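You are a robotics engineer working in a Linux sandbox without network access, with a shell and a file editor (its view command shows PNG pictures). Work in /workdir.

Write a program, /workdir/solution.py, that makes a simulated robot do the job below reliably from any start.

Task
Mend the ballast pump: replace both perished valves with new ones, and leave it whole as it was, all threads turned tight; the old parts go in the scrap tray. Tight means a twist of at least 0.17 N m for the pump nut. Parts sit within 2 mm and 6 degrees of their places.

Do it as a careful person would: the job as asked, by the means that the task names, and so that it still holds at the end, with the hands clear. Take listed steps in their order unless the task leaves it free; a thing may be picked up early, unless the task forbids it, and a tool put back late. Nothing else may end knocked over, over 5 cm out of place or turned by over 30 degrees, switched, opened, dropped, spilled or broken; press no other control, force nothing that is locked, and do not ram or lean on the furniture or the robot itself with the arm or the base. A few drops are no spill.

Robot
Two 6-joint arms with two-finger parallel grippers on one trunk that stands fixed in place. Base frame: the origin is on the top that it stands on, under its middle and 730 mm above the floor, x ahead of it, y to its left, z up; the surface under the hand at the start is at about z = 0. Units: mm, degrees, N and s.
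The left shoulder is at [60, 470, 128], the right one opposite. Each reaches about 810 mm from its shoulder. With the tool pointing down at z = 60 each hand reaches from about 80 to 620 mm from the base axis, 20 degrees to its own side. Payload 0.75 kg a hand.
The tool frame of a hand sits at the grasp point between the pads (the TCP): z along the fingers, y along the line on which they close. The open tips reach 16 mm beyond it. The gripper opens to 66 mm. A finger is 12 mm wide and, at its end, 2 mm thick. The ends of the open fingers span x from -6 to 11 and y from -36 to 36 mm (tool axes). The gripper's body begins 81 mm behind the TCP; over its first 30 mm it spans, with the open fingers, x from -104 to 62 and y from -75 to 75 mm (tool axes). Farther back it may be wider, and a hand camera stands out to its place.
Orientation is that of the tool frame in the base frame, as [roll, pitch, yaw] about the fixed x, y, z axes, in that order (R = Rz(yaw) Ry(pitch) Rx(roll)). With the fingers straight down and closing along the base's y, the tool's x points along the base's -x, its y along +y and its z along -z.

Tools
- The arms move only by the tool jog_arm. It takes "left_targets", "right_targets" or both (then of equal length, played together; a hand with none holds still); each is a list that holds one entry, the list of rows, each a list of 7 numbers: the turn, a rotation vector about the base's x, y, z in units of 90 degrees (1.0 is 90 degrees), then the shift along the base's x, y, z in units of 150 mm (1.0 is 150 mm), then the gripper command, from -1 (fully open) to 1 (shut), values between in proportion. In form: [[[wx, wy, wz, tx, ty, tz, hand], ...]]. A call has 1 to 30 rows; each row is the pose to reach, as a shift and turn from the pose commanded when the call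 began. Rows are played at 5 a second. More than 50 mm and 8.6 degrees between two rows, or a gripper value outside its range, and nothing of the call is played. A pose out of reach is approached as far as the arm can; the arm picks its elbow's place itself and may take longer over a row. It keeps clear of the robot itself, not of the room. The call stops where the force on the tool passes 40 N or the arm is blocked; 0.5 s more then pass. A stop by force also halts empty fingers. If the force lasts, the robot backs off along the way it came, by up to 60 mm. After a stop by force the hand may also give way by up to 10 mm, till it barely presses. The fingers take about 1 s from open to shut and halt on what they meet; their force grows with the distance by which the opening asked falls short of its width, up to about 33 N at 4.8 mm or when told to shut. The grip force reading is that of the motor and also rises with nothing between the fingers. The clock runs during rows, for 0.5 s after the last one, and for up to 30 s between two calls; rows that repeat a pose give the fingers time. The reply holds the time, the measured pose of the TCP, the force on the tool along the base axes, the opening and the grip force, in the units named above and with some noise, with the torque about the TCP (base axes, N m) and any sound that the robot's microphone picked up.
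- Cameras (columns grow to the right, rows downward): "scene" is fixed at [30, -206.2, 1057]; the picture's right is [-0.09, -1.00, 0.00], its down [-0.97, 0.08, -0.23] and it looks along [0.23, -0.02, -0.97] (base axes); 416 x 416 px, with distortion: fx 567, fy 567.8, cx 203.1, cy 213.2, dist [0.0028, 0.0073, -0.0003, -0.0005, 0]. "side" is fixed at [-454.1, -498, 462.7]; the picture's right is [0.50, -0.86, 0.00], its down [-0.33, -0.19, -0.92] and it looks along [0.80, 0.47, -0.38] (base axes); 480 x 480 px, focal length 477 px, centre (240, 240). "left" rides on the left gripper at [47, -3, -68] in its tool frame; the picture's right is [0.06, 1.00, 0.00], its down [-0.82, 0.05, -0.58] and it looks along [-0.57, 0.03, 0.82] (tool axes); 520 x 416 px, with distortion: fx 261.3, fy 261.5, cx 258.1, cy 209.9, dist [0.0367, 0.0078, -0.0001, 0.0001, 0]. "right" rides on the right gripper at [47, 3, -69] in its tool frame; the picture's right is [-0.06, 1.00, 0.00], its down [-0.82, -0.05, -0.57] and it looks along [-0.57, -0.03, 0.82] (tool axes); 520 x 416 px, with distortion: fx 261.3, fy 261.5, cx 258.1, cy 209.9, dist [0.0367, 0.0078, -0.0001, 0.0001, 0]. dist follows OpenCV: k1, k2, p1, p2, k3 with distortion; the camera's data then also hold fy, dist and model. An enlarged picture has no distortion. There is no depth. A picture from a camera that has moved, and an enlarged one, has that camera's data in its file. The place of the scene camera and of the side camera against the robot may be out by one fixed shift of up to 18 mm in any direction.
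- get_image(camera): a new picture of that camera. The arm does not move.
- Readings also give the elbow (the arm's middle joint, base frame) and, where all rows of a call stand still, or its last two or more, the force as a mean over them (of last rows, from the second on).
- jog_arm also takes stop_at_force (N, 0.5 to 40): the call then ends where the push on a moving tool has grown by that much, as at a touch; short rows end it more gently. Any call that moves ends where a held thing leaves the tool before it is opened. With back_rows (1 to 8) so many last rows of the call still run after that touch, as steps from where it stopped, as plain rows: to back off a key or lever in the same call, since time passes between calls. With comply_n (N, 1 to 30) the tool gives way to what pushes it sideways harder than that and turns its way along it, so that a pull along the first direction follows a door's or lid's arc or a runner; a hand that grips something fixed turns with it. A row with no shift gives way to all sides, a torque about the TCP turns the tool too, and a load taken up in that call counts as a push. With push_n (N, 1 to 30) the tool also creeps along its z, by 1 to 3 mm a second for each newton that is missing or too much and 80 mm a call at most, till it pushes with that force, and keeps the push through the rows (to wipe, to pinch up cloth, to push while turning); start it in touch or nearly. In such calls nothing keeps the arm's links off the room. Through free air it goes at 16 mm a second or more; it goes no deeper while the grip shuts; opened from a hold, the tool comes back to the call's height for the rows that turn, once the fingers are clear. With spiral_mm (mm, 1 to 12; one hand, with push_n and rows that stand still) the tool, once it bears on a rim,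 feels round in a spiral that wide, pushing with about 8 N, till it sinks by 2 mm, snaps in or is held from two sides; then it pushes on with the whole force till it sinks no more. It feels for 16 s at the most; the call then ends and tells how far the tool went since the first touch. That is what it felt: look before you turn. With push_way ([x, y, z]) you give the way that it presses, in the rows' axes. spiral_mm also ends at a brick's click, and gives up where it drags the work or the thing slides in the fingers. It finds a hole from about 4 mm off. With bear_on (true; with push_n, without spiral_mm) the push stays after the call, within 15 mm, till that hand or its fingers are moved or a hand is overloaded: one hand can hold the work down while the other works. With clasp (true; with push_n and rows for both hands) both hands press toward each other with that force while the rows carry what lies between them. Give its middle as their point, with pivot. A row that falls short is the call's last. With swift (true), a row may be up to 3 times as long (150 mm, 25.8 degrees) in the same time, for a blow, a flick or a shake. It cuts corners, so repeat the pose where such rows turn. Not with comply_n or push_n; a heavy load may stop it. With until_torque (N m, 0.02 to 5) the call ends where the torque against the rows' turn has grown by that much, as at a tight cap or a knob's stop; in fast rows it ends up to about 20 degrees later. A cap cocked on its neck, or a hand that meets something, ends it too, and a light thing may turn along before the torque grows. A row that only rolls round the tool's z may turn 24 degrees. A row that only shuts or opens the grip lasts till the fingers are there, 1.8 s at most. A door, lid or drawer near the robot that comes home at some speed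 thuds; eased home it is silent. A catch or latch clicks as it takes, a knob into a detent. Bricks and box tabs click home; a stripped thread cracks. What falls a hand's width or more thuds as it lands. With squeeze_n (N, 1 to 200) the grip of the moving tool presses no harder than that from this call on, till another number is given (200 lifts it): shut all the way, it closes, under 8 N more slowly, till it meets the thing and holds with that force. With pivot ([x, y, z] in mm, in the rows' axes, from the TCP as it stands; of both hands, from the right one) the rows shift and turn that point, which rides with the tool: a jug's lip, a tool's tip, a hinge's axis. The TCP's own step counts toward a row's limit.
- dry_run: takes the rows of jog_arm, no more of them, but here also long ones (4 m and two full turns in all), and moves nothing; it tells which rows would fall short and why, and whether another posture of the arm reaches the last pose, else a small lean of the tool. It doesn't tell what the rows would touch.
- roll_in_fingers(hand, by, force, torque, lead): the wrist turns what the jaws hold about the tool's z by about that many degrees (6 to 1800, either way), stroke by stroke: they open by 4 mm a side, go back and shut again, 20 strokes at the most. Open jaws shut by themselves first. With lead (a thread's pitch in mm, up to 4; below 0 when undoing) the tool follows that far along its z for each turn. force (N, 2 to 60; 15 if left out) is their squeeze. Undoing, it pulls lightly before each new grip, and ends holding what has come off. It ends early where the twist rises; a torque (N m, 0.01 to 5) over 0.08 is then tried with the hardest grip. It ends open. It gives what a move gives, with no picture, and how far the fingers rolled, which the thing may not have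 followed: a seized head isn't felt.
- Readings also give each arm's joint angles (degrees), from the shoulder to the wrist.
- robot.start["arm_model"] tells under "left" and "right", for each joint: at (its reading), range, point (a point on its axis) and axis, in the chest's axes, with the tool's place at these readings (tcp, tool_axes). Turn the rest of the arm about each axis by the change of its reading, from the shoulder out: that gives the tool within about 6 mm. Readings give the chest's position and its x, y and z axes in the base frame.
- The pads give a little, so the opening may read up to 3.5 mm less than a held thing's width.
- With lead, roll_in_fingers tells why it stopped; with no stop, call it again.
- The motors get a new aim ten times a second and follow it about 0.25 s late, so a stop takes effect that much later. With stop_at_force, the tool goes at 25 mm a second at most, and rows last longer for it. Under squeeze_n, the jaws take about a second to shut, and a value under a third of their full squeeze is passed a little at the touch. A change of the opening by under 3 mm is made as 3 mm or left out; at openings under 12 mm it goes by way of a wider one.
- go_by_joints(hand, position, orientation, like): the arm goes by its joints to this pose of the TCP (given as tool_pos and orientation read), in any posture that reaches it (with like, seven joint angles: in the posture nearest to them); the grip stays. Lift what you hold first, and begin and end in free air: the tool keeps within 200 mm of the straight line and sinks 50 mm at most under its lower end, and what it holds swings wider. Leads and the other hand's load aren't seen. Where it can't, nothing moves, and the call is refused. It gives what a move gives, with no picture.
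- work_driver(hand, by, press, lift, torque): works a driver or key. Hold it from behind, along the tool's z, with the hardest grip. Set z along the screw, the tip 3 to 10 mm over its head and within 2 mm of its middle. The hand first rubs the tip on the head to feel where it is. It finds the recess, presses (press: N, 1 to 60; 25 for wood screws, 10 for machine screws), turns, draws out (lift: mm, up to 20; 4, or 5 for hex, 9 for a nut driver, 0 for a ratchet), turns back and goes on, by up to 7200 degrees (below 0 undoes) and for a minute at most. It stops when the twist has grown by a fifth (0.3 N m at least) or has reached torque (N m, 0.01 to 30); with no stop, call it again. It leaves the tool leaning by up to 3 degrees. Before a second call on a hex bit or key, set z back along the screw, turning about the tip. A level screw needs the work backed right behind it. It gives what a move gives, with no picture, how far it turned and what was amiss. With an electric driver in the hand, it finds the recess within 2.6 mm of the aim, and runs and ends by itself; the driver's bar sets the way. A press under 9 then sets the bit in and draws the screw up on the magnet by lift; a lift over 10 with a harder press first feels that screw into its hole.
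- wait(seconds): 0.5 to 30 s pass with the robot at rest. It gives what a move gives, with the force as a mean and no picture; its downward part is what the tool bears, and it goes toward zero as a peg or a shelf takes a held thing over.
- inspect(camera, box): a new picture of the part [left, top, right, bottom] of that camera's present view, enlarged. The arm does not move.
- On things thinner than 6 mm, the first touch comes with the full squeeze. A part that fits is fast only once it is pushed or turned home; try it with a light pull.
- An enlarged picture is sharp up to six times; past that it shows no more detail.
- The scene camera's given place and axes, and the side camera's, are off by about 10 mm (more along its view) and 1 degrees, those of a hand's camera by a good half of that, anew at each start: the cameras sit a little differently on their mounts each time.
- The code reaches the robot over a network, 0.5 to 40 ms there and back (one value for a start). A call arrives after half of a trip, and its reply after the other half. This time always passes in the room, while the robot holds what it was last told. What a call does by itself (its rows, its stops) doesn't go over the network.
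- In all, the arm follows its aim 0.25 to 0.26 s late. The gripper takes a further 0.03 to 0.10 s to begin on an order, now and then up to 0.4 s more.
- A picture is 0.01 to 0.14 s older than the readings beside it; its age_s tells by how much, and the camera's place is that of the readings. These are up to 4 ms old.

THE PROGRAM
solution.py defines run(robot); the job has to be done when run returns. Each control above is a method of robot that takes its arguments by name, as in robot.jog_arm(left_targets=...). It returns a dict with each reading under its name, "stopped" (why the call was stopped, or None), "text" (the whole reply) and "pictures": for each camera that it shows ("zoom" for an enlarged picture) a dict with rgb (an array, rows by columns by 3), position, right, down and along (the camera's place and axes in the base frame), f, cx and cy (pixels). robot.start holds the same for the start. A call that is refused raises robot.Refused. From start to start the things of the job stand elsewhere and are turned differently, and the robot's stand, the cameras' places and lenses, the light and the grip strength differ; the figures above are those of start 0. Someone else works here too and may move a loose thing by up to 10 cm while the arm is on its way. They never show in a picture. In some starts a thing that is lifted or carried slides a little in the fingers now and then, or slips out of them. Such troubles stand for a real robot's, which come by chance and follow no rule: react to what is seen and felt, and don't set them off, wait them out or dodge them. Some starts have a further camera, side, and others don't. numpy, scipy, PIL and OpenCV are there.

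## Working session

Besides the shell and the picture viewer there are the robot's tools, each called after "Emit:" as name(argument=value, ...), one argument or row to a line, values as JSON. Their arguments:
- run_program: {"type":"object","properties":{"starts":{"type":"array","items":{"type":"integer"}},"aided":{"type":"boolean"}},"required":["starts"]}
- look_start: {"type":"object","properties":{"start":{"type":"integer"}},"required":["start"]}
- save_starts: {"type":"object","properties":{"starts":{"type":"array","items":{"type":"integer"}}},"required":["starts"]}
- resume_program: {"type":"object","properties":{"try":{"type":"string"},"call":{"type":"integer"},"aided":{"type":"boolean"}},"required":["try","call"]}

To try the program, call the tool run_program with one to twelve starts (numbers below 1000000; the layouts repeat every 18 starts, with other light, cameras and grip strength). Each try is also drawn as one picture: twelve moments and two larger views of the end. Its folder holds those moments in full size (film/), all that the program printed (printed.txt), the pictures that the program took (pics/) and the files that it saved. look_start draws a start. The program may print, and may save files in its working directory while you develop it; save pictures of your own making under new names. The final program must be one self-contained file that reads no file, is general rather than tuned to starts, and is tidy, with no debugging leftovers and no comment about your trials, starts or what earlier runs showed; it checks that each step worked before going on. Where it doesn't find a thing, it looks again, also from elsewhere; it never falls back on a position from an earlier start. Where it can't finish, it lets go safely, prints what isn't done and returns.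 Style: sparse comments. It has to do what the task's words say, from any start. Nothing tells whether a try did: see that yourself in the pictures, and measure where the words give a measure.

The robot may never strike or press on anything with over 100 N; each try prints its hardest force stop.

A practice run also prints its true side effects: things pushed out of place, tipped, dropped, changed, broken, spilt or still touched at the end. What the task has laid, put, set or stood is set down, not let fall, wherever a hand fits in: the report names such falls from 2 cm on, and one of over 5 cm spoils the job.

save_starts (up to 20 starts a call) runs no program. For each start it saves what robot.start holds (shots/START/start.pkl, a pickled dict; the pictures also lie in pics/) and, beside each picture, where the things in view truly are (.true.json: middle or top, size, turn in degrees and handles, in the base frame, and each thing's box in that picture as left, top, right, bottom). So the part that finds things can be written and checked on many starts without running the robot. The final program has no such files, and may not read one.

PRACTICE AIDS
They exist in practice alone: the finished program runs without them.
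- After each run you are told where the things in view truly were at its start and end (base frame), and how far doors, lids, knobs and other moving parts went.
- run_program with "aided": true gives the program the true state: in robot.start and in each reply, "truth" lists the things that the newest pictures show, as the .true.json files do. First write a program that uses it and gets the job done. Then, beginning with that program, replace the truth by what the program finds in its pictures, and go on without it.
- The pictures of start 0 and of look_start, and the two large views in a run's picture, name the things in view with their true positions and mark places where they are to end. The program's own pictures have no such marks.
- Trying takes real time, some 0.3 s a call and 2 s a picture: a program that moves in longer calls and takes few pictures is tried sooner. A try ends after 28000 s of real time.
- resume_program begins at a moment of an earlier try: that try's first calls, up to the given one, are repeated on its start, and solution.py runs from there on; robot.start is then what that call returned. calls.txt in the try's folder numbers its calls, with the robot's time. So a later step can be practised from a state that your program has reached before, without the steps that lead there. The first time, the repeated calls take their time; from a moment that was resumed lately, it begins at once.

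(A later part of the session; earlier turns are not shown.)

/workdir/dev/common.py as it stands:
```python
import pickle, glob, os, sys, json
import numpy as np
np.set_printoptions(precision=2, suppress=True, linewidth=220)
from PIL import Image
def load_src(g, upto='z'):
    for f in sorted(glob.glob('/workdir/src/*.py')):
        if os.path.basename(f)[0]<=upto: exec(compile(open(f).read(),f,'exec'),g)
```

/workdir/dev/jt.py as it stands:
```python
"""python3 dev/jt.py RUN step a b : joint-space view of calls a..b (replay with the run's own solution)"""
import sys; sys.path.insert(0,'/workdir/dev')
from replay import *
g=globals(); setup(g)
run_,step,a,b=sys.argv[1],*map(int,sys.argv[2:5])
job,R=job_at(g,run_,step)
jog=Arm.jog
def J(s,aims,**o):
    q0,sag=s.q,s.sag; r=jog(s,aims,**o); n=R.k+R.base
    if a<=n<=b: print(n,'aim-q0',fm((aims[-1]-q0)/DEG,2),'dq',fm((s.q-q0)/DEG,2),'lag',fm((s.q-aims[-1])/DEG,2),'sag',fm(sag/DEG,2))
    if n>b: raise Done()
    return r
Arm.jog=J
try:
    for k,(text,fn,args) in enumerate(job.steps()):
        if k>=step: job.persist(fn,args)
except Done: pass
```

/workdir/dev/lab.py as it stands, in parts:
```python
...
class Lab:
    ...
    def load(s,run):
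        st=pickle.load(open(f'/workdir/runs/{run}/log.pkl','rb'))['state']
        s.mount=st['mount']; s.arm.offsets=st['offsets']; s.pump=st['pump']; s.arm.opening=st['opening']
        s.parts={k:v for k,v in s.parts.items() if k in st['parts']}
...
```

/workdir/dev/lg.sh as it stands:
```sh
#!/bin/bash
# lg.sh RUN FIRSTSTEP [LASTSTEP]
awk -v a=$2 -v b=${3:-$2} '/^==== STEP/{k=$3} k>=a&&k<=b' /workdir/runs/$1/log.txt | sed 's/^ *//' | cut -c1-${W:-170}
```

```bash
cd /workdir && dev/lg.sh 028_start13 13 | grep -v "^[>=] \(close_on\|regrip\)" | awk '/^#726 |fit #726/{p=1} p' | awk 'NR<=75 || (NR>75 && /^#(8[0-9][05]|88[0-9]|89[0-9]) /) || /TROUBLE/' | cut -c1-190 | head -130
```

```text
fit #726 brass share 1.00 n 32 d [-0.2 -0.1 2.8 0.0 0.4 0.0] at [318.6 -140.7 117.1] t[0.2 -0.5] y-119.3
= check_hold nut upright hand [-0.5 -0.1 20.3] t[-0.4 0.0] y0.0 True cpu 0.0 [([144.0, -259.0, 7.0], 100.0, 0), ([320.0, -146.0, 117.0], 138.0, 2)]
SLID nut #726 [-0.2 -0.1 2.8 0.0 0.4 0.0] [-0.1 -0.1 2.8]
#727 1105.1s [-0.0 -46.3 125.9] t[0.3 0.1] y-119.9 j6 -6.0/-6.7 F [1.6 1.1 2.3] T 0.06 w 23.1 33.5  
#728 1106.2s [-0.2 -46.4 125.5] t[0.3 0.0] y-119.9 j6 -6.0/-6.7 F [-0.2 0.1 2.2] T 0.01 w 23.1 33.3  
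#729 1107.4s [1.3 -45.2 124.6] t[0.6 0.5] y-120.0 j6 -6.0/-6.8 F [6.0 6.6 0.2] T -0.01 w 23.1 33.4  
#730 1108.5s [0.8 -45.8 124.8] t[0.5 0.3] y-120.0 j6 -6.0/-6.8 F [0.1 0.9 -4.5] T 0.01 w 23.1 32.9  
#731 1109.7s [0.3 -46.3 125.2] t[0.3 0.2] y-120.0 j6 -6.0/-6.8 F [-1.0 0.4 -5.3] T 0.01 w 23.1 32.9  
#732 1110.8s [0.5 -46.1 125.9] t[0.4 0.2] y-120.0 j6 -6.0/-6.8 F [0.3 1.0 -4.5] T 0.03 w 23.1 32.7  
#733 1112.0s [0.3 -46.1 126.1] t[0.5 0.4] y-120.0 j6 -6.0/-6.8 F [5.9 7.3 0.1] T 0.06 w 23.1 32.8  
#734 1113.2s [-0.0 -45.9 125.5] t[0.3 0.3] y-120.0 j6 -6.0/-6.8 F [-4.4 -7.2 -2.3] T 0.01 w 23.1 33.3  
#735 1114.3s [0.2 -45.7 125.6] t[0.3 0.3] y-120.0 j6 -6.0/-6.8 F [-4.2 -5.2 -1.4] T -0.02 w 23.1 32.5  
#736 1115.5s [-0.0 -45.6 125.5] t[0.4 0.2] y-119.9 j6 -6.0/-6.8 F [-0.7 -1.2 1.4] T -0.00 w 23.1 32.4  
> lower
#737 1116.8s [-0.0 -46.0 123.4] t[0.5 0.2] y-119.8 j6 -6.0/-6.8 F [1.3 0.9 2.9] T -0.01 w 23.1 32.9  
#738 1118.2s [0.1 -45.9 120.7] t[0.5 0.2] y-119.8 j6 -6.0/-6.8 F [0.5 1.4 4.3] T 0.03 w 23.1 32.9  
#739 1119.5s [0.1 -45.9 118.5] t[0.5 0.2] y-119.8 j6 -6.0/-6.8 F [-0.3 5.3 2.2] T 0.01 w 23.1 33.2  
#740 1120.9s [-0.0 -45.4 116.7] t[0.4 0.2] y-119.8 j6 -6.0/-6.8 F [0.6 2.3 10.1] T 0.00 w 23.1 33.4  
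#741 1122.2s [-0.0 -45.4 116.7] t[0.4 0.2] y-119.8 j6 -6.0/-6.8 F [0.7 1.7 14.4] T 0.03 w 23.1 33.2  
> let_go nut
#742 1123.4s [-0.0 -46.4 115.7] t[0.4 0.0] y-119.8 j6 -6.0/-6.8 F [-2.1 -2.4 -3.1] T -0.01 w 35.0 0.0  
#743 1125.3s [-0.4 -45.7 147.7] t[0.5 -0.1] y-119.7 j6 -5.9/-6.8 F [-0.2 -0.2 -3.7] T -0.04 w 35.0 0.0  
= let_go nut upright pump [0.0 -45.0 97.0] t[0.0 0.0] y0.0  cpu 0.0 [([144.0, -259.0, 7.0], 100.0, 0), ([320.0, -145.0, 102.0], 137.0, 0)]
> see_pump
fit #744 wood share 0.81 n 187 d [-0.1 0.4 0.0 0.0 -0.0 0.0] at [317.6 -94.3 0.0] t[-0.0 -0.0] y0.6
> seated nut
fit #744 brass share 0.88 n 30 d [0.3 0.1 -0.2 0.0 -0.5 0.0] at [318.3 -139.3 96.8] t[-0.5 -0.1] y0.6
= seated nut upright pump [0.0 -45.0 97.0] t[0.0 0.0] y0.0 True cpu 0.0 
= mount nut upright pump [0.0 -45.0 97.0] t[0.0 0.0] y0.0  cpu 1.3 
> reach_nut nut
> hover
> see_pump
fit #745 wood share 0.81 n 188 d [-0.0 -0.1 -0.0 0.0 -0.1 0.0] at [317.6 -94.4 -0.0] t[-0.1 -0.0] y0.6
#746 1128.2s [0.1 -46.2 152.2] t[-1.3 0.4] y34.1 j6 -161.1/-160.8 F [-5.3 -5.8 -2.0] T -0.02 w 35.0 0.1  
> descend
#747 1129.3s [-0.2 -44.2 133.8] t[-2.3 -0.0] y34.1 j6 -161.3/-160.8 F [-1.5 -1.4 1.3] T -0.01 w 35.0 0.1  
#748 1130.5s [-1.8 -47.1 135.3] t[-1.2 -0.2] y34.0 j6 -160.6/-159.7 F [5.8 6.9 1.2] T -0.00 w 35.0 0.1  
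#749 1131.6s [-5.4 -46.6 133.7] t[-1.2 -0.2] y34.1 j6 -160.2/-159.2 F [6.7 6.4 1.4] T 0.04 w 35.0 0.1  
#750 1132.8s [-3.8 -46.3 134.7] t[-1.0 -0.1] y33.9 j6 -160.1/-159.1 F [-5.2 -4.7 -2.2] T 0.03 w 35.0 0.1  
#751 1133.9s [-2.7 -44.9 134.4] t[-1.0 -0.0] y33.6 j6 -159.8/-159.1 F [-3.7 -6.1 -1.5] T 0.02 w 35.0 0.1  
#752 1135.1s [-3.3 -45.0 134.4] t[-1.0 -0.1] y33.9 j6 -160.1/-159.5 F [5.8 6.1 -0.4] T 0.03 w 35.0 0.1  
#753 1136.2s [-3.6 -45.3 134.3] t[-1.1 -0.2] y34.0 j6 -160.2/-159.5 F [4.9 6.4 0.0] T 0.01 w 35.0 0.0  
#754 1137.4s [-3.9 -45.6 134.3] t[-1.1 -0.2] y34.0 j6 -160.2/-159.3 F [5.1 6.1 0.1] T -0.00 w 35.0 0.0  
#755 1138.5s [-4.0 -45.8 134.1] t[-1.1 -0.2] y34.0 j6 -160.2/-159.3 F [5.2 6.3 0.0] T -0.00 w 35.0 0.1  
#756 1139.7s [-4.2 -46.1 134.8] t[-1.1 -0.2] y34.0 j6 -160.2/-159.2 F [0.0 0.7 -3.3] T -0.02 w 35.0 0.2  
> lower
#757 1141.2s [-5.1 -47.6 128.1] t[-1.3 -0.6] y34.0 j6 -160.2/-159.2 F [1.2 0.8 2.4] T -0.01 w 35.0 0.0  
#758 1142.8s [-4.9 -47.0 122.9] t[-1.2 -0.5] y33.9 j6 -160.1/-159.2 F [0.4 0.7 3.3] T 0.02 w 35.0 0.0  
#759 1144.3s [-5.0 -47.6 117.9] t[-1.3 -0.4] y33.9 j6 -160.2/-159.3 F [-0.1 0.9 3.0] T -0.01 w 35.0 0.1  
#760 1145.5s [-3.9 -46.3 116.8] t[-1.1 -0.2] y33.9 j6 -160.2/-159.2 F [-0.4 -2.3 1.6] T 0.02 w 35.0 0.0  
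#761 1146.6s [-4.0 -46.0 115.2] t[-1.1 -0.4] y33.9 j6 -160.1/-159.1 F [-2.8 -5.6 -0.8] T -0.02 w 35.0 0.1  
#762 1147.8s [-3.6 -46.0 117.6] t[-0.8 -0.1] y34.0 j6 -160.1/-159.3 F [1.8 4.5 -1.2] T 0.04 w 35.0 0.0  
#763 1149.0s [-3.6 -47.0 114.4] t[-1.2 -0.6] y34.0 j6 -160.2/-159.3 F [-3.0 -4.8 -1.3] T -0.03 w 35.0 0.0  
#764 1150.1s [-3.3 -46.3 116.4] t[-0.9 -0.3] y34.0 j6 -160.2/-159.2 F [1.6 0.6 -2.9] T 0.01 w 35.0 0.1  
#765 1151.3s [-3.3 -46.0 116.2] t[-1.0 -0.2] y34.0 j6 -160.2/-159.1 F [-2.9 -5.7 -1.3] T 0.04 w 35.0 0.1  
#766 1152.4s [-3.3 -45.8 116.2] t[-1.0 -0.2] y34.0 j6 -160.2/-159.0 F [-2.6 -5.0 -1.2] T -0.00 w 35.0 0.1  
#767 1153.5s [-3.8 -45.5 115.8] t[-1.0 -0.3] y34.0 j6 -160.1/-159.0 F [-0.5 -1.1 0.7] T 0.00 w 35.0 0.1  
#768 1154.7s [-3.4 -46.5 115.7] t[-1.1 -0.4] y34.0 j6 -160.3/-159.2 F [2.2 3.6 -1.4] T -0.01 w 35.0 0.0  
#769 1155.9s [-3.7 -46.3 115.9] t[-1.1 -0.4] y34.0 j6 -160.3/-159.0 F [3.2 4.2 -1.6] T 0.02 w 35.0 0.0  
= reach_nut nut upright pump [0.0 -45.0 97.0] t[0.0 0.0] y0.0  cpu 0.2 
> stroke nut
#770 1157.0s [-3.8 -46.4 116.1] t[-1.1 -0.4] y34.0 j6 -160.3/-159.0 F [2.3 3.9 -1.5] T 0.01 w 35.0 0.0  
#771 1158.2s [-3.6 -46.2 116.5] t[-1.0 -0.3] y34.0 j6 -160.2/-159.0 F [3.4 2.7 -1.3] T -0.02 w 35.0 0.1  
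#772 1159.3s [-4.4 -45.6 116.5] t[-1.0 -0.3] y34.0 j6 -160.1/-159.0 F [5.6 5.5 0.3] T 0.00 w 35.0 0.1  
#773 1160.5s [-4.9 -47.0 114.8] t[-1.0 -0.6] y33.7 j6 -159.7/-159.0 F [0.6 2.7 2.1] T 0.01 w 35.0 0.0  
#774 1161.6s [-3.1 -47.8 114.6] t[-1.1 -0.5] y33.7 j6 -160.0/-159.5 F [-5.2 -5.9 -1.4] T -0.01 w 35.0 0.1  
#775 1162.8s [-4.3 -45.7 115.8] t[-1.1 -0.3] y34.2 j6 -160.3/-159.5 F [-0.1 -0.3 -4.1] T 0.04 w 35.0 0.0  
#776 1163.9s [-3.7 -45.9 117.0] t[-1.0 -0.2] y34.0 j6 -160.2/-159.2 F [1.3 2.0 -2.2] T 0.01 w 35.0 0.0  
#777 1165.1s [-3.4 -46.1 117.2] t[-1.0 -0.2] y33.7 j6 -160.0/-159.0 F [-4.2 -6.2 -0.8] T 0.04 w 35.0 0.0  
#778 1166.2s [-3.2 -46.0 115.8] t[-1.1 -0.3] y33.9 j6 -160.2/-159.2 F [1.4 1.1 1.4] T -0.02 w 35.0 0.0  
#779 1167.4s [-2.9 -47.5 115.4] t[-1.3 -0.5] y33.5 j6 -159.9/-159.2 F [2.4 -0.1 0.0] T 0.03 w 23.1 33.5  
#780 1171.3s [0.0 -46.1 115.6] t[-0.7 -1.0] y73.4 j6 160.5/161.0 F [9.4 7.2 -7.4] T 0.06 w 22.9 33.0  
= stroke nut upright pump [0.0 -45.0 96.1] t[0.0 0.0] y0.0  cpu 0.1 [([144.0, -259.0, 7.0], 100.0, 0), ([320.0, -145.0, 102.0], -179.0, 0)]
> stroke nut
#781 1172.5s [-4.8 -48.3 117.1] t[-1.7 -2.1] y72.8 j6 161.4/161.5 F [-2.5 -4.8 -3.0] T 0.04 w 35.0 0.1  
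#800 1198.0s [-1.9 -46.7 116.4] t[-0.9 -0.3] y32.9 j6 -159.3/-158.6 F [6.4 5.2 -0.5] T 0.01 w 23.1 32.8  
#805 1206.5s [-3.6 -48.5 119.9] t[-1.0 -1.2] y73.7 j6 160.3/160.4 F [0.0 0.6 1.9] T -0.01 w 35.0 0.0  
#810 1212.3s [-3.2 -48.7 119.2] t[-1.0 -1.3] y73.8 j6 160.2/160.3 F [-0.3 -0.8 0.7] T -0.00 w 35.0 0.0  
#815 1221.3s [-3.6 -46.7 116.0] t[-1.0 -0.2] y33.6 j6 -159.9/-158.7 F [4.0 5.2 -1.7] T -0.00 w 35.0 0.2  
#820 1227.0s [-4.2 -46.1 114.6] t[-1.1 -0.4] y33.6 j6 -159.7/-158.6 F [0.3 1.5 2.8] T 0.03 w 35.0 0.1  
#825 1235.6s [-4.3 -48.4 119.1] t[-1.1 -1.3] y73.2 j6 160.9/161.4 F [2.5 5.5 -1.3] T 0.01 w 35.0 0.0  
#830 1241.4s [-3.9 -49.2 118.1] t[-1.1 -1.3] y73.2 j6 160.7/161.6 F [1.6 1.3 3.0] T 0.04 w 35.0 0.0  
#835 1250.7s [-4.3 -45.9 114.6] t[-1.0 -0.1] y33.5 j6 -159.7/-158.6 F [2.1 3.3 -2.9] T 0.02 w 35.0 0.0  
#840 1256.5s [-4.4 -46.9 112.8] t[-1.4 -0.6] y33.4 j6 -159.7/-158.9 F [-0.2 -1.0 -3.6] T 0.04 w 35.0 0.0  
#845 1265.0s [-3.5 -47.6 116.2] t[-1.3 -1.5] y73.4 j6 160.6/161.3 F [4.7 6.6 0.1] T 0.01 w 35.0 0.1  
#850 1270.8s [-3.1 -49.0 117.2] t[-1.0 -1.2] y73.5 j6 160.5/160.9 F [0.4 2.4 2.2] T 0.01 w 35.0 0.2  
#855 1279.4s [-3.7 -48.3 111.2] t[-1.3 -0.7] y33.1 j6 -159.5/-158.5 F [-4.6 -6.0 -0.8] T 0.01 w 35.0 0.1  
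#860 1285.1s [-3.7 -46.6 112.9] t[-1.1 -0.4] y32.9 j6 -159.2/-158.4 F [5.0 6.1 0.1] T 0.00 w 35.0 0.0  
#865 1293.7s [-4.5 -47.3 115.3] t[-1.8 -1.8] y73.2 j6 160.8/161.4 F [-4.6 -5.5 -2.1] T 0.04 w 35.2 0.0  
#870 1299.5s [-2.3 -48.7 120.0] t[-0.8 -1.1] y73.2 j6 160.7/161.2 F [0.5 0.9 2.3] T 0.01 w 35.2 0.0  
#875 1308.9s [-4.2 -49.0 114.9] t[-1.0 -0.2] y34.0 j6 -160.4/-159.5 F [1.5 1.5 2.7] T 0.06 w 35.2 0.0  
#880 1314.7s [-4.3 -46.2 112.1] t[-1.3 -0.4] y33.9 j6 -160.2/-159.1 F [-4.0 -4.8 -0.3] T -0.02 w 35.2 0.0  
#881 1315.8s [-3.0 -46.1 112.7] t[-1.0 -0.4] y33.4 j6 -159.6/-158.9 F [0.1 -0.7 -3.9] T -0.00 w 35.2 0.2  
#882 1317.0s [-3.2 -46.4 113.5] t[-0.9 -0.3] y33.6 j6 -159.8/-159.4 F [5.4 6.6 0.3] T -0.04 w 35.2 0.0  
#883 1318.2s [-4.1 -47.1 112.8] t[-1.0 -0.5] y33.9 j6 -160.1/-159.6 F [0.8 0.9 3.1] T -0.02 w 35.2 0.0  
#884 1319.3s [-3.5 -47.9 112.2] t[-1.1 -0.6] y34.1 j6 -160.4/-159.5 F [2.9 1.1 -3.7] T 0.03 w 23.1 32.9  
#885 1323.3s [-0.1 -46.3 112.4] t[-0.7 -0.8] y73.9 j6 159.9/160.6 F [9.8 7.0 -7.0] T 0.02 w 23.1 32.7  
#886 1324.4s [-4.0 -49.0 113.4] t[-1.7 -1.9] y74.0 j6 159.9/160.5 F [-4.2 -5.1 -2.5] T 0.00 w 35.2 0.0  
#887 1325.6s [-3.5 -48.9 114.9] t[-1.5 -1.8] y74.0 j6 160.0/160.5 F [2.6 4.4 -1.3] T 0.00 w 35.2 0.0  
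#888 1326.7s [-3.4 -48.8 119.7] t[-1.1 -1.3] y73.9 j6 160.0/160.5 F [4.2 6.5 0.3] T -0.01 w 35.2 0.0  
#889 1327.9s [-3.6 -48.7 118.2] t[-0.9 -1.2] y73.9 j6 160.2/160.4 F [1.1 -0.2 3.6] T 0.01 w 35.2 0.0  
#890 1329.0s [-4.1 -49.2 117.0] t[-1.1 -1.4] y74.2 j6 159.9/160.1 F [-2.1 -2.1 -0.1] T -0.02 w 35.2 0.1  
#891 1330.2s [-4.3 -49.0 117.0] t[-1.2 -1.4] y74.2 j6 159.9/160.1 F [2.2 2.2 -2.0] T -0.02 w 35.2 0.0  
#892 1331.3s [-3.8 -49.5 118.0] t[-1.3 -1.2] y73.9 j6 159.9/160.3 F [3.2 6.0 -0.9] T 0.03 w 35.2 0.2  
#893 1332.5s [-4.3 -49.2 117.9] t[-1.1 -1.4] y74.1 j6 159.9/160.3 F [-1.7 -2.8 0.5] T -0.04 w 35.2 0.1  
#894 1333.6s [-4.0 -49.4 117.4] t[-1.1 -1.5] y73.9 j6 160.1/160.3 F [-0.2 1.7 0.9] T 0.00 w 35.2 0.1  
#895 1338.5s [22.6 -60.8 121.1] t[1.6 -0.9] y23.0 j6 -151.4/-159.7 F [0.0 0.5 0.0] T 0.02 w 35.6 0.0 {'until_torque': 0.3} stopped in row 17 (right hand): the force on th
TROUBLE in regrip the open fingers met something
TROUBLE in wind the open fingers met something
TROUBLE in screw_on the open fingers met something
#896 1339.6s [22.1 -60.9 119.5] t[2.6 0.2] y22.6 j6 -150.8/-151.1 F [8.5 10.0 1.7] T -0.12 w 35.9 1.4  
#897 1341.0s [19.1 -64.9 154.5] t[3.6 1.0] y22.6 j6 -150.9/-150.8 F [0.6 0.0 -4.5] T 0.03 w 35.6 0.0  
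#898 1346.6s [-13.1 -49.1 155.4] t[1.5 -7.5] y-89.8 j6 -31.9/-32.2 F [-4.0 -6.8 -2.8] T 0.02 w 65.6 0.0  
#899 1351.9s [-36.7 -35.9 155.4] t[-2.6 -4.4] y-171.8 j6 50.7/50.9 F [6.2 7.2 1.4] T 0.04 w 65.6 0.1  
```

```bash
cd /workdir && cat dev/replay.py | head -80; python3 - <<'E'
import pickle,numpy as np
np.set_printoptions(precision=3,suppress=True,linewidth=200)
def calls(run):
    f=open(f'runs/{run}/calls.pkl','rb'); out=[]
    while True:
        try: out.append(pickle.load(f))
        except EOFError: return out
for run,ns in (('028_start13',(894,895,896)),('028_start96',(1512,1513,1514))):
    C=calls(run)
    for n in ns:
        name,k,r=C[n]; print(run,n,name,{a:b for a,b in k.items() if 'targets' not in a})
        if n==ns[1]: print(np.array(k['right_targets'][0]))
        print('\n'.join(l for l in r['text'].split('\n') if not l.startswith('left') and not l.startswith('chest')))
E
```

```text
"""python3 dev/replay.py RUN [step] [last] : run the current source on a logged try"""
import sys; sys.path.insert(0,'/workdir/dev')
from common import *
import cv2
def load_calls(run):
    f=open(f'/workdir/runs/{run}/calls.pkl','rb'); C=[]
    while True:
        try: C.append(pickle.load(f))
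        except EOFError: return C
def decoded(r): return {**r,'pictures':{k:{**v,'rgb':cv2.imdecode(v['rgb'],1)} for k,v in r['pictures'].items()}}
class Done(BaseException): pass
class Replay:
    replay=True
    class Refused(Exception): pass
    def __init__(s,run,k=0): s.C=load_calls(run); s.k=k; s.start=decoded(s.C[0][2])
    def __getattr__(s,name):
        def f(**kw):
            while True:
                s.k+=1
                if s.k>=len(s.C): raise Done('log ended')
                if s.C[s.k][0]==name: return decoded(s.C[s.k][2])
                if name=='jog_arm': s.k-=1; j=s.k; 
                if name=='jog_arm':
                    while s.C[j][0]!='jog_arm' and j>0: j-=1
                    return decoded(s.C[j][2])
        return f
def overlay(g,picture,fit,shape,path,scale=2):
    im=np.clip(picture.soft,0,255).astype(np.uint8); im=cv2.resize(im,None,fx=scale,fy=scale,interpolation=cv2.INTER_CUBIC)
    if hasattr(fit,'good') and len(fit.good)==len(fit.trace.points):
        for p,ok in zip(picture.pixels(g['carry'](fit.pose,fit.trace.points)),fit.good): cv2.circle(im,tuple(int(v) for v in p*scale),1,(0,255,0) if ok else (255,0,0),-1)
    cv2.putText(im,'%s %.2f %d'%(shape[0].paint,fit.share,fit.count),(5,40),0,0.8,(255,255,0),2)
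    Image.fromarray(im).save(path)
def setup(g):
    g['LOGNAME']='/tmp/replay.txt'; load_src(g); exec(compile(open('/workdir/dev/wrap.py').read(),'/workdir/dev/wrap.py','exec'),g)
def job_at(g,run,step):
    R=Replay(run); P=g['Proxy'](R); job,n=g['load_job'](f'/workdir/runs/{run}/step{step}.pkl',P)
    first=min(int(f[4:-4]) for f in os.listdir(f'/workdir/runs/{run}') if f.startswith('step'))
    R.base=g['load_job'](f'/workdir/runs/{run}/step{first}.pkl',P)[1]; R.k=n-R.base; P.n=n; g['_J'][0]=job
    return job,R
if __name__=='__main__':
    g=globals(); setup(g); run_=sys.argv[1]; step=int(sys.argv[2]) if len(sys.argv)>2 else 0; last=int(sys.argv[3]) if len(sys.argv)>3 else step+1
    os.system('rm -rf /tmp/fits; mkdir -p /tmp/fits'); cnt=[0]
    job,R=job_at(g,run_,step)
    def ONFIT(f,p,shape,others): cnt[0]+=1; overlay(g,p,f,shape,f'/tmp/fits/{R.k+R.base:04d}_{cnt[0]:03d}.png')
    try:
        for k,(text,fn,args) in enumerate(job.steps()):
            if step<=k<last: say('==== STEP',k,text); fn(*args)
    except (Done,Trouble) as e: print('END',e)
028_start13 894 jog_arm {}
time: 1333.6
right_tool_pos: [318.5, -149.9, 117.5]
right_orientation: [178.8, 3.0, 72.5]
right_wrist_force: [-0.2, 1.7, 0.9]
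right_mean force: [-1.67, -1.55, 0.51]
right_moment: [-0.09, 0.01, 0.0]
right_width: 35.2
right_gripper_force: 0.1
right_joint angles: [52.1, 14.5, 0.0, 92.4, -2.2, 75.6, 160.1]
right_elbow: [140.9, -365.0, 404.1]
right joints allow a turn about the tool's z of: [10.0, -330.0]
028_start13 895 jog_arm {'until_torque': 0.3}
[[-0.006  0.004 -0.001 -0.022 -0.021  0.061 -0.067]
 [-0.013  0.014  0.236 -0.024 -0.022  0.061 -0.067]
 [-0.019  0.024  0.473 -0.024 -0.023  0.061 -0.067]
 [-0.025  0.034  0.71  -0.025 -0.025  0.061 -0.067]
 [-0.03   0.043  0.947 -0.025 -0.026  0.061 -0.067]
 [-0.036  0.053  1.184 -0.024 -0.027  0.061 -0.067]
 [-0.041  0.062  1.421 -0.023 -0.028  0.061 -0.067]
 [-0.046  0.071  1.658 -0.022 -0.029  0.061 -0.067]
 [-0.051  0.08   1.894 -0.02  -0.029  0.061 -0.067]
 [ 0.049 -0.077 -1.864 -0.019 -0.028  0.061 -0.067]
 [ 0.041 -0.067 -1.627 -0.018 -0.027  0.061 -0.067]
 [ 0.033 -0.056 -1.39  -0.017 -0.026  0.061 -0.067]
 [ 0.026 -0.045 -1.154 -0.017 -0.024  0.061 -0.067]
 [ 0.019 -0.035 -0.917 -0.017 -0.023  0.061 -0.067]
 [ 0.012 -0.025 -0.68  -0.018 -0.022  0.061 -0.067]
 [ 0.006 -0.015 -0.443 -0.02  -0.021  0.061 -0.067]
 [ 0.006 -0.015 -0.443 -0.02  -0.021  0.061 -0.067]]
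time: 1338.5
right_tool_pos: [344.9, -161.1, 121.3]
right_orientation: [176.5, -1.7, 21.7]
right_wrist_force: [0.0, 0.5, 0.0]
right_moment: [-0.19, 0.11, 0.01]
right_width: 35.6
right_gripper_force: 0.0
right_joint angles: [49.2, 14.4, 0.0, 91.8, -4.0, 74.0, -151.4]
right_elbow: [146.0, -369.9, 404.0]
right joints allow a turn about the tool's z of: [320.0, -20.0]
stops so far: 1, the hardest at 48 N
stopped in row 17 (right hand): the force on the tool passed its limit at 48 N (the readings are from after the stop); the commanded pose is now the measured one
028_start13 896 jog_arm {}
time: 1339.6
right_tool_pos: [344.3, -161.2, 119.7]
right_orientation: [177.2, -3.0, 21.3]
right_wrist_force: [8.5, 10.0, 1.7]
right_mean force: [8.45, 9.08, 2.54]
right_moment: [-0.03, 0.15, -0.13]
right_width: 35.9
right_gripper_force: 1.4
right_joint angles: [49.2, 13.4, 0.0, 93.4, -4.1, 71.8, -150.8]
right_elbow: [142.9, -373.0, 405.9]
right joints allow a turn about the tool's z of: [320.0, -20.0]
stops so far: 1, the hardest at 48 N
028_start96 1512 jog_arm {}
time: 2102.9
right_tool_pos: [267.9, -65.3, 117.1]
right_orientation: [-177.6, 2.5, 77.2]
right_wrist_force: [4.7, 10.1, 0.6]
right_mean force: [5.05, 10.34, 0.69]
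right_moment: [-0.07, 0.07, 0.0]
right_width: 35.0
right_gripper_force: 0.0
right_joint angles: [62.1, 23.1, 0.0, 79.3, 1.7, 80.6, 164.6]
right_elbow: [141.1, -318.1, 380.8]
right joints allow a turn about the tool's z of: [10.0, -340.0]
028_start96 1513 jog_arm {'until_torque': 0.3}
[[-0.02   0.011  0.002 -0.016 -0.019 -0.04  -0.067]
 [-0.015  0.01   0.242 -0.017 -0.02  -0.04  -0.067]
 [-0.009  0.01   0.483 -0.018 -0.021 -0.04  -0.067]
 [-0.003  0.008  0.723 -0.018 -0.023 -0.04  -0.067]
 [ 0.004  0.007  0.963 -0.018 -0.024 -0.04  -0.067]
 [ 0.011  0.005  1.204 -0.017 -0.025 -0.04  -0.067]
 [ 0.019  0.003  1.444 -0.016 -0.026 -0.04  -0.067]
 [ 0.028  0.     1.684 -0.014 -0.027 -0.04  -0.067]
 [ 0.038 -0.003  1.925 -0.013 -0.027 -0.04  -0.067]
 [-0.042  0.006 -1.834 -0.011 -0.026 -0.04  -0.067]
 [-0.041  0.008 -1.594 -0.01  -0.025 -0.041 -0.067]
 [-0.04   0.009 -1.353 -0.01  -0.023 -0.041 -0.067]
 [-0.038  0.01  -1.113 -0.01  -0.022 -0.041 -0.067]
 [-0.035  0.011 -0.872 -0.01  -0.02  -0.041 -0.067]
 [-0.032  0.012 -0.632 -0.012 -0.019 -0.041 -0.067]
 [-0.028  0.012 -0.391 -0.013 -0.019 -0.041 -0.067]
 [-0.028  0.012 -0.391 -0.013 -0.019 -0.041 -0.067]]
time: 2107.3
right_tool_pos: [292.4, -69.6, 115.6]
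right_orientation: [179.9, 0.8, 25.9]
right_wrist_force: [3.9, 5.4, 1.9]
right_moment: [-0.24, 0.04, 0.03]
right_width: 38.6
right_gripper_force: 0.1
right_joint angles: [59.7, 23.1, 0.0, 79.4, 0.3, 78.1, -146.2]
right_elbow: [147.1, -320.8, 381.0]
right joints allow a turn about the tool's z of: [320.0, -30.0]
stops so far: 1, the hardest at 56 N
stopped in row 17 (right hand): the force on the tool passed its limit at 56 N (the readings are from after the stop); the commanded pose is now the measured one
028_start96 1514 jog_arm {}
time: 2108.4
right_tool_pos: [293.4, -71.0, 114.3]
right_orientation: [-180.0, -0.3, 25.9]
right_wrist_force: [8.4, 14.5, 1.0]
right_mean force: [8.09, 13.2, 0.69]
right_moment: [-0.14, 0.11, -0.07]
right_width: 36.0
right_gripper_force: 1.5
right_joint angles: [59.8, 22.4, 0.0, 80.9, -0.2, 76.5, -146.2]
right_elbow: [144.8, -324.2, 383.1]
right joints allow a turn about the tool's z of: [320.0, -20.0]
stops so far: 1, the hardest at 56 N
```

```bash
cd /workdir && python3 dev/jt.py 028_start96 4 258 300 | cut -c1-200; dev/lg.sh 028_start96 4 | grep -A8 "^#26[2-6] " | head -40
```

```text
258 aim-q0 [-0.36 0.44 -0.10 0.10 -0.62 -0.72] dq [-0.14 0.00 0.12 0.03 -0.22 -0.18] lag [0.22 -0.44 0.22 -0.07 0.40 0.54] sag [0.05 0.58 -0.18 -0.06 0.98 0.23]
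259 aim-q0 [-0.28 0.52 -0.36 0.07 0.10 -0.78] dq [-0.02 0.05 0.01 -0.03 0.21 -0.50] lag [0.26 -0.47 0.37 -0.10 0.10 0.27] sag [0.10 0.51 -0.06 -0.06 0.48 0.46]
260 aim-q0 [-0.14 -0.48 -0.09 0.06 -0.18 -0.19] dq [-0.07 -0.05 0.08 0.05 0.20 -0.09] lag [0.07 0.44 0.17 -0.01 0.38 0.10] sag [0.14 0.48 0.09 -0.06 0.18 0.19]
261 aim-q0 [-0.07 -2.14 -1.34 -0.01 1.51 0.19] dq [0.00 -0.02 -1.11 -0.02 1.68 0.08] lag [0.07 2.12 0.23 -0.01 0.17 -0.10] sag [0.14 0.48 0.09 -0.06 0.18 0.19]
262 aim-q0 [-0.07 -2.77 -1.27 0.01 1.52 0.10] dq [-0.05 -0.36 -0.82 -0.00 1.37 -0.00] lag [0.02 2.41 0.45 -0.01 -0.15 -0.10] sag [0.14 0.48 0.09 -0.06 0.18 0.19]
263 aim-q0 [-0.02 -3.01 -1.56 0.01 1.86 0.10] dq [0.03 -0.72 -1.09 0.02 1.72 -0.01] lag [0.05 2.29 0.47 0.01 -0.14 -0.11] sag [0.14 0.48 0.09 -0.06 0.18 0.19]
264 aim-q0 [-0.05 -2.83 -1.65 -0.01 1.86 0.10] dq [-0.02 -0.95 -1.12 -0.09 2.58 -0.01] lag [0.03 1.88 0.53 -0.08 0.72 -0.11] sag [0.14 0.48 0.09 -0.06 0.18 0.19]
Mishap: the arm was stopped: stopped in row 7 (right hand): the held thing left the tool; the commanded pose is now the measured one
265 aim-q0 [-0.14 -0.48 -0.09 0.06 -0.18 -0.19] dq [-0.03 -0.05 0.03 -0.38 -0.05 -0.02] lag [0.10 0.43 0.13 -0.44 0.13 0.18] sag [0.14 0.48 0.09 -0.06 0.18 0.19]
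266 aim-q0 [-0.10 -3.16 -5.71 0.44 6.96 -0.35] dq [-0.04 -1.90 -4.57 0.09 6.32 -0.05] lag [0.06 1.26 1.14 -0.35 -0.65 0.30] sag [0.14 0.48 0.09 -0.06 0.18 0.19]
267 aim-q0 [5.78 -4.12 2.98 0.81 -1.07 110.29] dq [6.20 -1.74 1.36 -0.11 0.86 110.88] lag [0.42 2.38 -1.61 -0.92 1.93 0.59] sag [0.14 0.31 0.86 -0.31 -0.57 0.22]
269 aim-q0 [-7.16 -9.98 12.53 1.25 -6.11 -82.29] dq [-6.86 -8.65 11.74 0.31 -5.31 -81.59] lag [0.30 1.33 -0.79 -0.94 0.80 0.70] sag [0.54 1.43 -1.33 -0.60 1.40 0.67]
271 aim-q0 [-5.87 8.33 -9.64 0.92 2.34 -81.58] dq [-5.99 8.00 -9.80 1.71 2.91 -81.89] lag [-0.11 -0.32 -0.16 0.79 0.57 -0.31] sag [0.18 0.38 -0.51 -0.60 0.72 0.62]
273 aim-q0 [4.09 9.61 -14.03 -2.07 4.03 -70.37] dq [3.47 10.78 -16.33 -0.99 6.53 -70.71] lag [-0.62 1.17 -2.30 1.08 2.50 -0.34] sag [-0.23 0.63 -0.44 0.60 0.65 -0.39]
275 aim-q0 [21.48 -10.73 13.92 -1.05 -6.28 171.11] dq [21.78 -9.10 13.46 -2.05 -5.97 171.37] lag [0.30 1.63 -0.46 -1.00 0.31 0.26] sag [-0.50 2.12 -2.20 0.60 1.40 -0.42]
276 aim-q0 [-1.47 1.30 -4.61 2.28 3.59 -1.17] dq [-0.79 1.05 -4.50 0.95 3.95 -0.27] lag [0.68 -0.25 0.10 -1.33 0.37 0.91] sag [0.42 0.68 -0.18 -0.60 0.39 0.34]
278 aim-q0 [-18.34 0.01 3.28 1.16 -3.78 -48.38] dq [-17.86 -0.48 4.04 0.71 -4.25 -47.79] lag [0.47 -0.49 0.76 -0.45 -0.47 0.58] sag [0.56 0.70 -0.18 -0.60 0.45 0.83]
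280 aim-q0 [0.01 2.80 5.09 0.15 -6.88 0.13] dq [-0.03 2.07 5.39 0.03 -7.44 -0.05] lag [-0.03 -0.73 0.30 -0.12 -0.57 -0.18] sag [0.35 0.46 0.48 -0.41 -0.39 0.50]
281 aim-q0 [0.30 0.97 -0.96 -0.13 0.99 0.78] dq [0.17 0.34 -0.01 -0.37 0.34 0.84] lag [-0.13 -0.63 0.95 -0.24 -0.65 0.07] sag [0.09 0.22 0.58 -0.16 -0.65 -0.10]
282 aim-q0 [0.22 -1.38 -1.04 0.44 0.41 -0.47] dq [0.12 0.02 -0.16 0.01 -0.03 -0.04] lag [-0.10 1.40 0.89 -0.42 -0.44 0.43] sag [-0.01 0.32 0.67 -0.28 -0.57 0.15]
284 aim-q0 [-0.15 1.10 1.11 0.51 -1.74 -0.60] dq [-0.01 0.04 1.57 0.16 -1.92 -0.16] lag [0.15 -1.06 0.46 -0.35 -0.18 0.44] sag [-0.01 0.45 0.61 -0.38 -0.52 0.35]
285 aim-q0 [-0.18 1.62 -1.15 0.20 -0.08 -0.44] dq [0.01 0.87 -0.21 -0.06 -0.20 0.01] lag [0.19 -0.75 0.94 -0.26 -0.12 0.46] sag [0.03 -0.11 0.74 -0.31 -0.26 0.36]
286 aim-q0 [-0.23 0.83 0.33 0.26 -0.95 -0.46] dq [-0.00 0.02 0.91 -0.03 -1.41 -0.02] lag [0.23 -0.81 0.59 -0.29 -0.46 0.44] sag [0.07 0.20 0.66 -0.30 -0.20 0.38]
287 aim-q0 [-0.23 1.21 0.02 0.29 -0.55 -0.44] dq [-0.01 0.34 0.25 0.00 -0.80 -0.02] lag [0.22 -0.87 0.23 -0.28 -0.24 0.42] sag [0.07 0.20 0.66 -0.30 -0.20 0.38]
288 aim-q0 [-0.22 1.26 0.30 0.28 -0.68 -0.42] dq [-0.12 0.37 0.15 0.03 -0.41 -0.07] lag [0.10 -0.89 -0.15 -0.26 0.27 0.35] sag [0.07 0.20 0.66 -0.30 -0.20 0.38]
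289 aim-q0 [0.14 0.92 0.20 0.26 -0.35 -0.20] dq [0.03 0.10 0.10 -0.01 -0.10 0.02] lag [-0.11 -0.83 -0.10 -0.27 0.25 0.22] sag [0.07 0.20 0.66 -0.30 -0.20 0.38]
290 aim-q0 [0.17 0.90 0.59 0.27 -0.62 -0.14] dq [0.06 0.01 0.57 0.01 -0.60 -0.03] lag [-0.10 -0.90 -0.02 -0.26 0.02 0.12] sag [0.01 0.12 0.18 -0.30 0.17 0.30]
291 aim-q0 [-0.01 -0.05 -0.26 0.30 0.06 -0.20] dq [0.01 0.04 0.03 0.02 0.06 0.00] lag [0.02 0.09 0.28 -0.28 -0.00 0.20] sag [0.01 0.05 0.26 -0.30 -0.06 0.20]
292 aim-q0 [-0.02 -1.63 -1.63 0.23 1.96 -0.01] dq [-0.01 -0.21 -0.81 -0.02 1.42 -0.13] lag [0.00 1.41 0.83 -0.24 -0.53 -0.12] sag [0.01 0.05 0.26 -0.30 -0.06 0.20]
293 aim-q0 [-0.00 -2.06 -1.87 0.24 2.23 0.12] dq [0.03 -0.42 -1.50 -0.04 2.33 0.01] lag [0.04 1.64 0.37 -0.28 0.11 -0.11] sag [0.01 0.05 0.26 -0.30 -0.06 0.20]
294 aim-q0 [-0.04 -2.24 -1.48 0.37 1.60 0.10] dq [0.00 -0.56 -0.88 0.03 1.38 0.02] lag [0.04 1.68 0.60 -0.34 -0.22 -0.08] sag [0.01 0.05 0.26 -0.30 -0.06 0.20]
295 aim-q0 [-0.04 -2.22 -1.77 0.34 1.95 0.08] dq [0.01 -0.64 -1.13 -0.01 1.73 -0.02] lag [0.05 1.58 0.64 -0.36 -0.22 -0.10] sag [0.01 0.05 0.26 -0.30 -0.06 0.20]
296 aim-q0 [-0.05 -2.07 -1.89 0.36 1.96 0.09] dq [0.01 -0.47 -1.30 0.02 2.07 -0.02] lag [0.06 1.61 0.59 -0.33 0.11 -0.11] sag [0.01 0.05 0.26 -0.30 -0.06 0.20]
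297 aim-q0 [-0.17 -1.79 -1.11 0.33 0.59 0.10] dq [-0.15 -0.10 -0.62 0.00 0.61 -0.06] lag [0.02 1.69 0.49 -0.33 0.02 -0.17] sag [0.01 0.05 0.26 -0.30 -0.06 0.20]
298 aim-q0 [-0.02 -1.25 -1.26 0.33 1.11 0.17] dq [-0.02 -0.02 -0.66 0.01 1.00 0.21] lag [0.00 1.24 0.60 -0.32 -0.11 0.04] sag [0.01 0.05 0.26 -0.30 -0.06 0.20]
299 aim-q0 [17.73 5.49 7.33 0.52 -13.56 46.76] dq [17.75 4.90 7.90 -0.40 -13.03 47.00] lag [0.02 -0.59 0.57 -0.92 0.53 0.24] sag [0.01 0.29 0.32 -0.30 -0.03 0.12]
#262 436.7s [0.1 2.4 91.7] t[-0.4 -0.7] y-89.8 j6 -31.7/-31.6 F [4.4 6.7 -7.9] T 0.00 w 41.6 32.6  
#263 438.7s [-0.1 2.6 102.5] t[-0.4 -0.6] y-89.8 j6 -31.7/-31.6 F [3.3 7.8 -9.3] T 0.06 w 41.6 32.8  
#264 440.9s [-1.1 -0.2 115.3] t[-0.6 -1.1] y-89.8 j6 -31.7/-31.6 F [-0.8 -0.9 -0.4] T 0.01 w 0.0 26.0  stopped in row 7 (right hand): the held thing left the tool; the co
TROUBLE in take the arm was stopped: stopped in row 7 (right hand): the held thing left the tool; the commanded pose is now the measured one
TROUBLE in park the arm was stopped: stopped in row 7 (right hand): the held thing left the tool; the commanded pose is now the measured one
> recover
#265 442.1s [0.2 -1.0 115.5] t[-0.2 -1.2] y-89.7 j6 -31.7/-31.9 F [1.4 1.2 -0.1] T -0.01 w 57.4 0.1  
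#266 443.6s [-0.1 -1.7 153.0] t[-0.2 -1.0] y-89.8 j6 -31.8/-32.1 F [-1.3 -0.5 -5.7] T -0.01 w 57.4 0.1  
> examine pump head
> look_round pump head
#267 447.8s [-44.5 10.2 159.0] t[-0.2 -1.6] y165.6 j6 79.1/78.5 F [3.2 7.4 0.6] T 0.02 w 66.0 0.0  
#269 451.7s [-21.4 -45.6 158.5] t[0.5 0.5] y-119.7 j6 -2.5/-3.2 F [5.1 8.5 0.9] T -0.02 w 66.0 0.1  
#271 455.0s [29.4 -33.3 153.5] t[-1.5 0.6] y-44.2 j6 -84.4/-84.1 F [-5.2 -6.9 -3.0] T -0.02 w 66.0 0.0  
#273 458.2s [39.6 21.6 154.6] t[-1.3 -0.9] y30.2 j6 -155.1/-154.7 F [-6.1 -7.9 -3.5] T -0.03 w 66.0 0.2  
= look_round pump head upright bench [277.6 -106.9 0.0] t[0.0 0.0] y-0.3  cpu 0.6 
> enter pump head
```

```bash
cd /workdir && cat > dev/calls.py <<'E'
"""python3 dev/calls.py RUN a b [rows]: texts of calls"""
import pickle,sys,numpy as np
np.set_printoptions(precision=3,suppress=True,linewidth=200)
def calls(run):
    f=open(f'/workdir/runs/{run}/calls.pkl','rb'); out=[]
    while True:
        try: out.append(pickle.load(f))
        except EOFError: return out
if __name__=='__main__':
    C=calls(sys.argv[1])
    for n in range(int(sys.argv[2]),int(sys.argv[3])+1):
        name,k,r=C[n]; print('--',n,name,{a:b for a,b in k.items() if 'targets' not in a})
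        if len(sys.argv)>4 and 'right_targets' in k: print(np.array(k['right_targets'][0])*[90,90,90,150,150,150,1])
        print(' | '.join(l.replace('right_','') for l in r['text'].split('\n') if not l.startswith(('left','chest','right joints','right_elbow'))))
E
python3 dev/calls.py 028_start96 263 266 rows
```

```text
-- 263 jog_arm {}
[[-0.546  0.325  0.177  0.027  0.053 -4.099  1.   ]
 [-0.407  0.247  0.147 -0.036 -0.026 -0.568  1.   ]
 [-0.269  0.169  0.118 -0.098 -0.106  2.962  1.   ]
 [-0.13   0.091  0.088 -0.161 -0.185  6.492  1.   ]
 [ 0.009  0.013  0.059 -0.223 -0.265 10.023  1.   ]
 [ 0.009  0.013  0.059 -0.223 -0.265 10.023  1.   ]
 [ 0.009  0.013  0.059 -0.223 -0.265 10.023  1.   ]]
time: 438.7 | tool_pos: [270.1, -102.7, 103.3] | orientation: [177.3, -0.9, -89.5] | wrist_force: [3.3, 7.8, -9.3] | mean force: [3.63, 8.68, -9.24] | moment: [0.38, -0.24, 0.05] | width: 41.6 | gripper_force: 32.8 | joint angles: [59.4, 17.3, 0.0, 91.0, 1.9, 74.0, -31.7]
-- 264 jog_arm {}
[[-0.487  0.29   0.182  0.047  0.087 -3.472  1.   ]
 [-0.363  0.22   0.151 -0.02  -0.002 -0.098  1.   ]
 [-0.239  0.151  0.12  -0.086 -0.091  3.275  1.   ]
 [-0.117  0.079  0.091 -0.145 -0.185  6.647  1.   ]
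 [ 0.007  0.01   0.061 -0.211 -0.274 10.02   1.   ]
 [ 0.007  0.01   0.061 -0.211 -0.274 10.02   1.   ]
 [ 0.007  0.01   0.061 -0.211 -0.274 10.02   1.   ]]
time: 440.9 | tool_pos: [268.9, -105.5, 116.1] | orientation: [177.1, -1.4, -89.4] | wrist_force: [-0.8, -0.9, -0.4] | mean force: [-0.91, -0.75, -5.17] | moment: [0.08, -0.01, 0.01] | width: 0.0 | gripper_force: 26.0 | joint angles: [59.3, 16.3, 0.0, 89.9, 1.8, 76.6, -31.7] | stopped in row 7 (right hand): the held thing left the tool; the commanded pose is now the measured one
-- 265 jog_arm {}
[[ 0.431 -0.525  0.051  1.607  0.045  3.972 -0.733]
 [ 0.431 -0.525  0.051  1.607  0.045  3.972 -0.733]
 [ 0.431 -0.525  0.051  1.607  0.045  3.972 -0.733]]
time: 442.1 | tool_pos: [270.2, -106.3, 116.3] | orientation: [177.4, -1.5, -89.3] | wrist_force: [1.4, 1.2, -0.1] | mean force: [1.13, 1.35, 0.2] | moment: [-0.06, 0.11, -0.01] | width: 57.4 | gripper_force: 0.1 | joint angles: [59.3, 16.3, 0.0, 89.9, 1.4, 76.5, -31.7]
-- 266 jog_arm {}
[[ 1.055 -0.611  0.056  0.373  0.714 18.66  -0.733]
 [ 1.068 -0.601  0.248  0.165  0.436 28.716 -0.733]
 [ 1.074 -0.592  0.304 -0.041  0.153 38.771 -0.733]
 [ 1.081 -0.585  0.398 -0.242 -0.134 48.822 -0.733]
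 [ 1.081 -0.585  0.398 -0.242 -0.134 48.822 -0.733]]
time: 443.6 | tool_pos: [269.6, -107.1, 153.8] | orientation: [177.4, -1.3, -89.2] | wrist_force: [-1.3, -0.5, -5.7] | moment: [0.15, -0.09, -0.01] | width: 57.4 | gripper_force: 0.1 | joint angles: [59.3, 14.4, 0.0, 85.3, 1.5, 82.8, -31.8]
```

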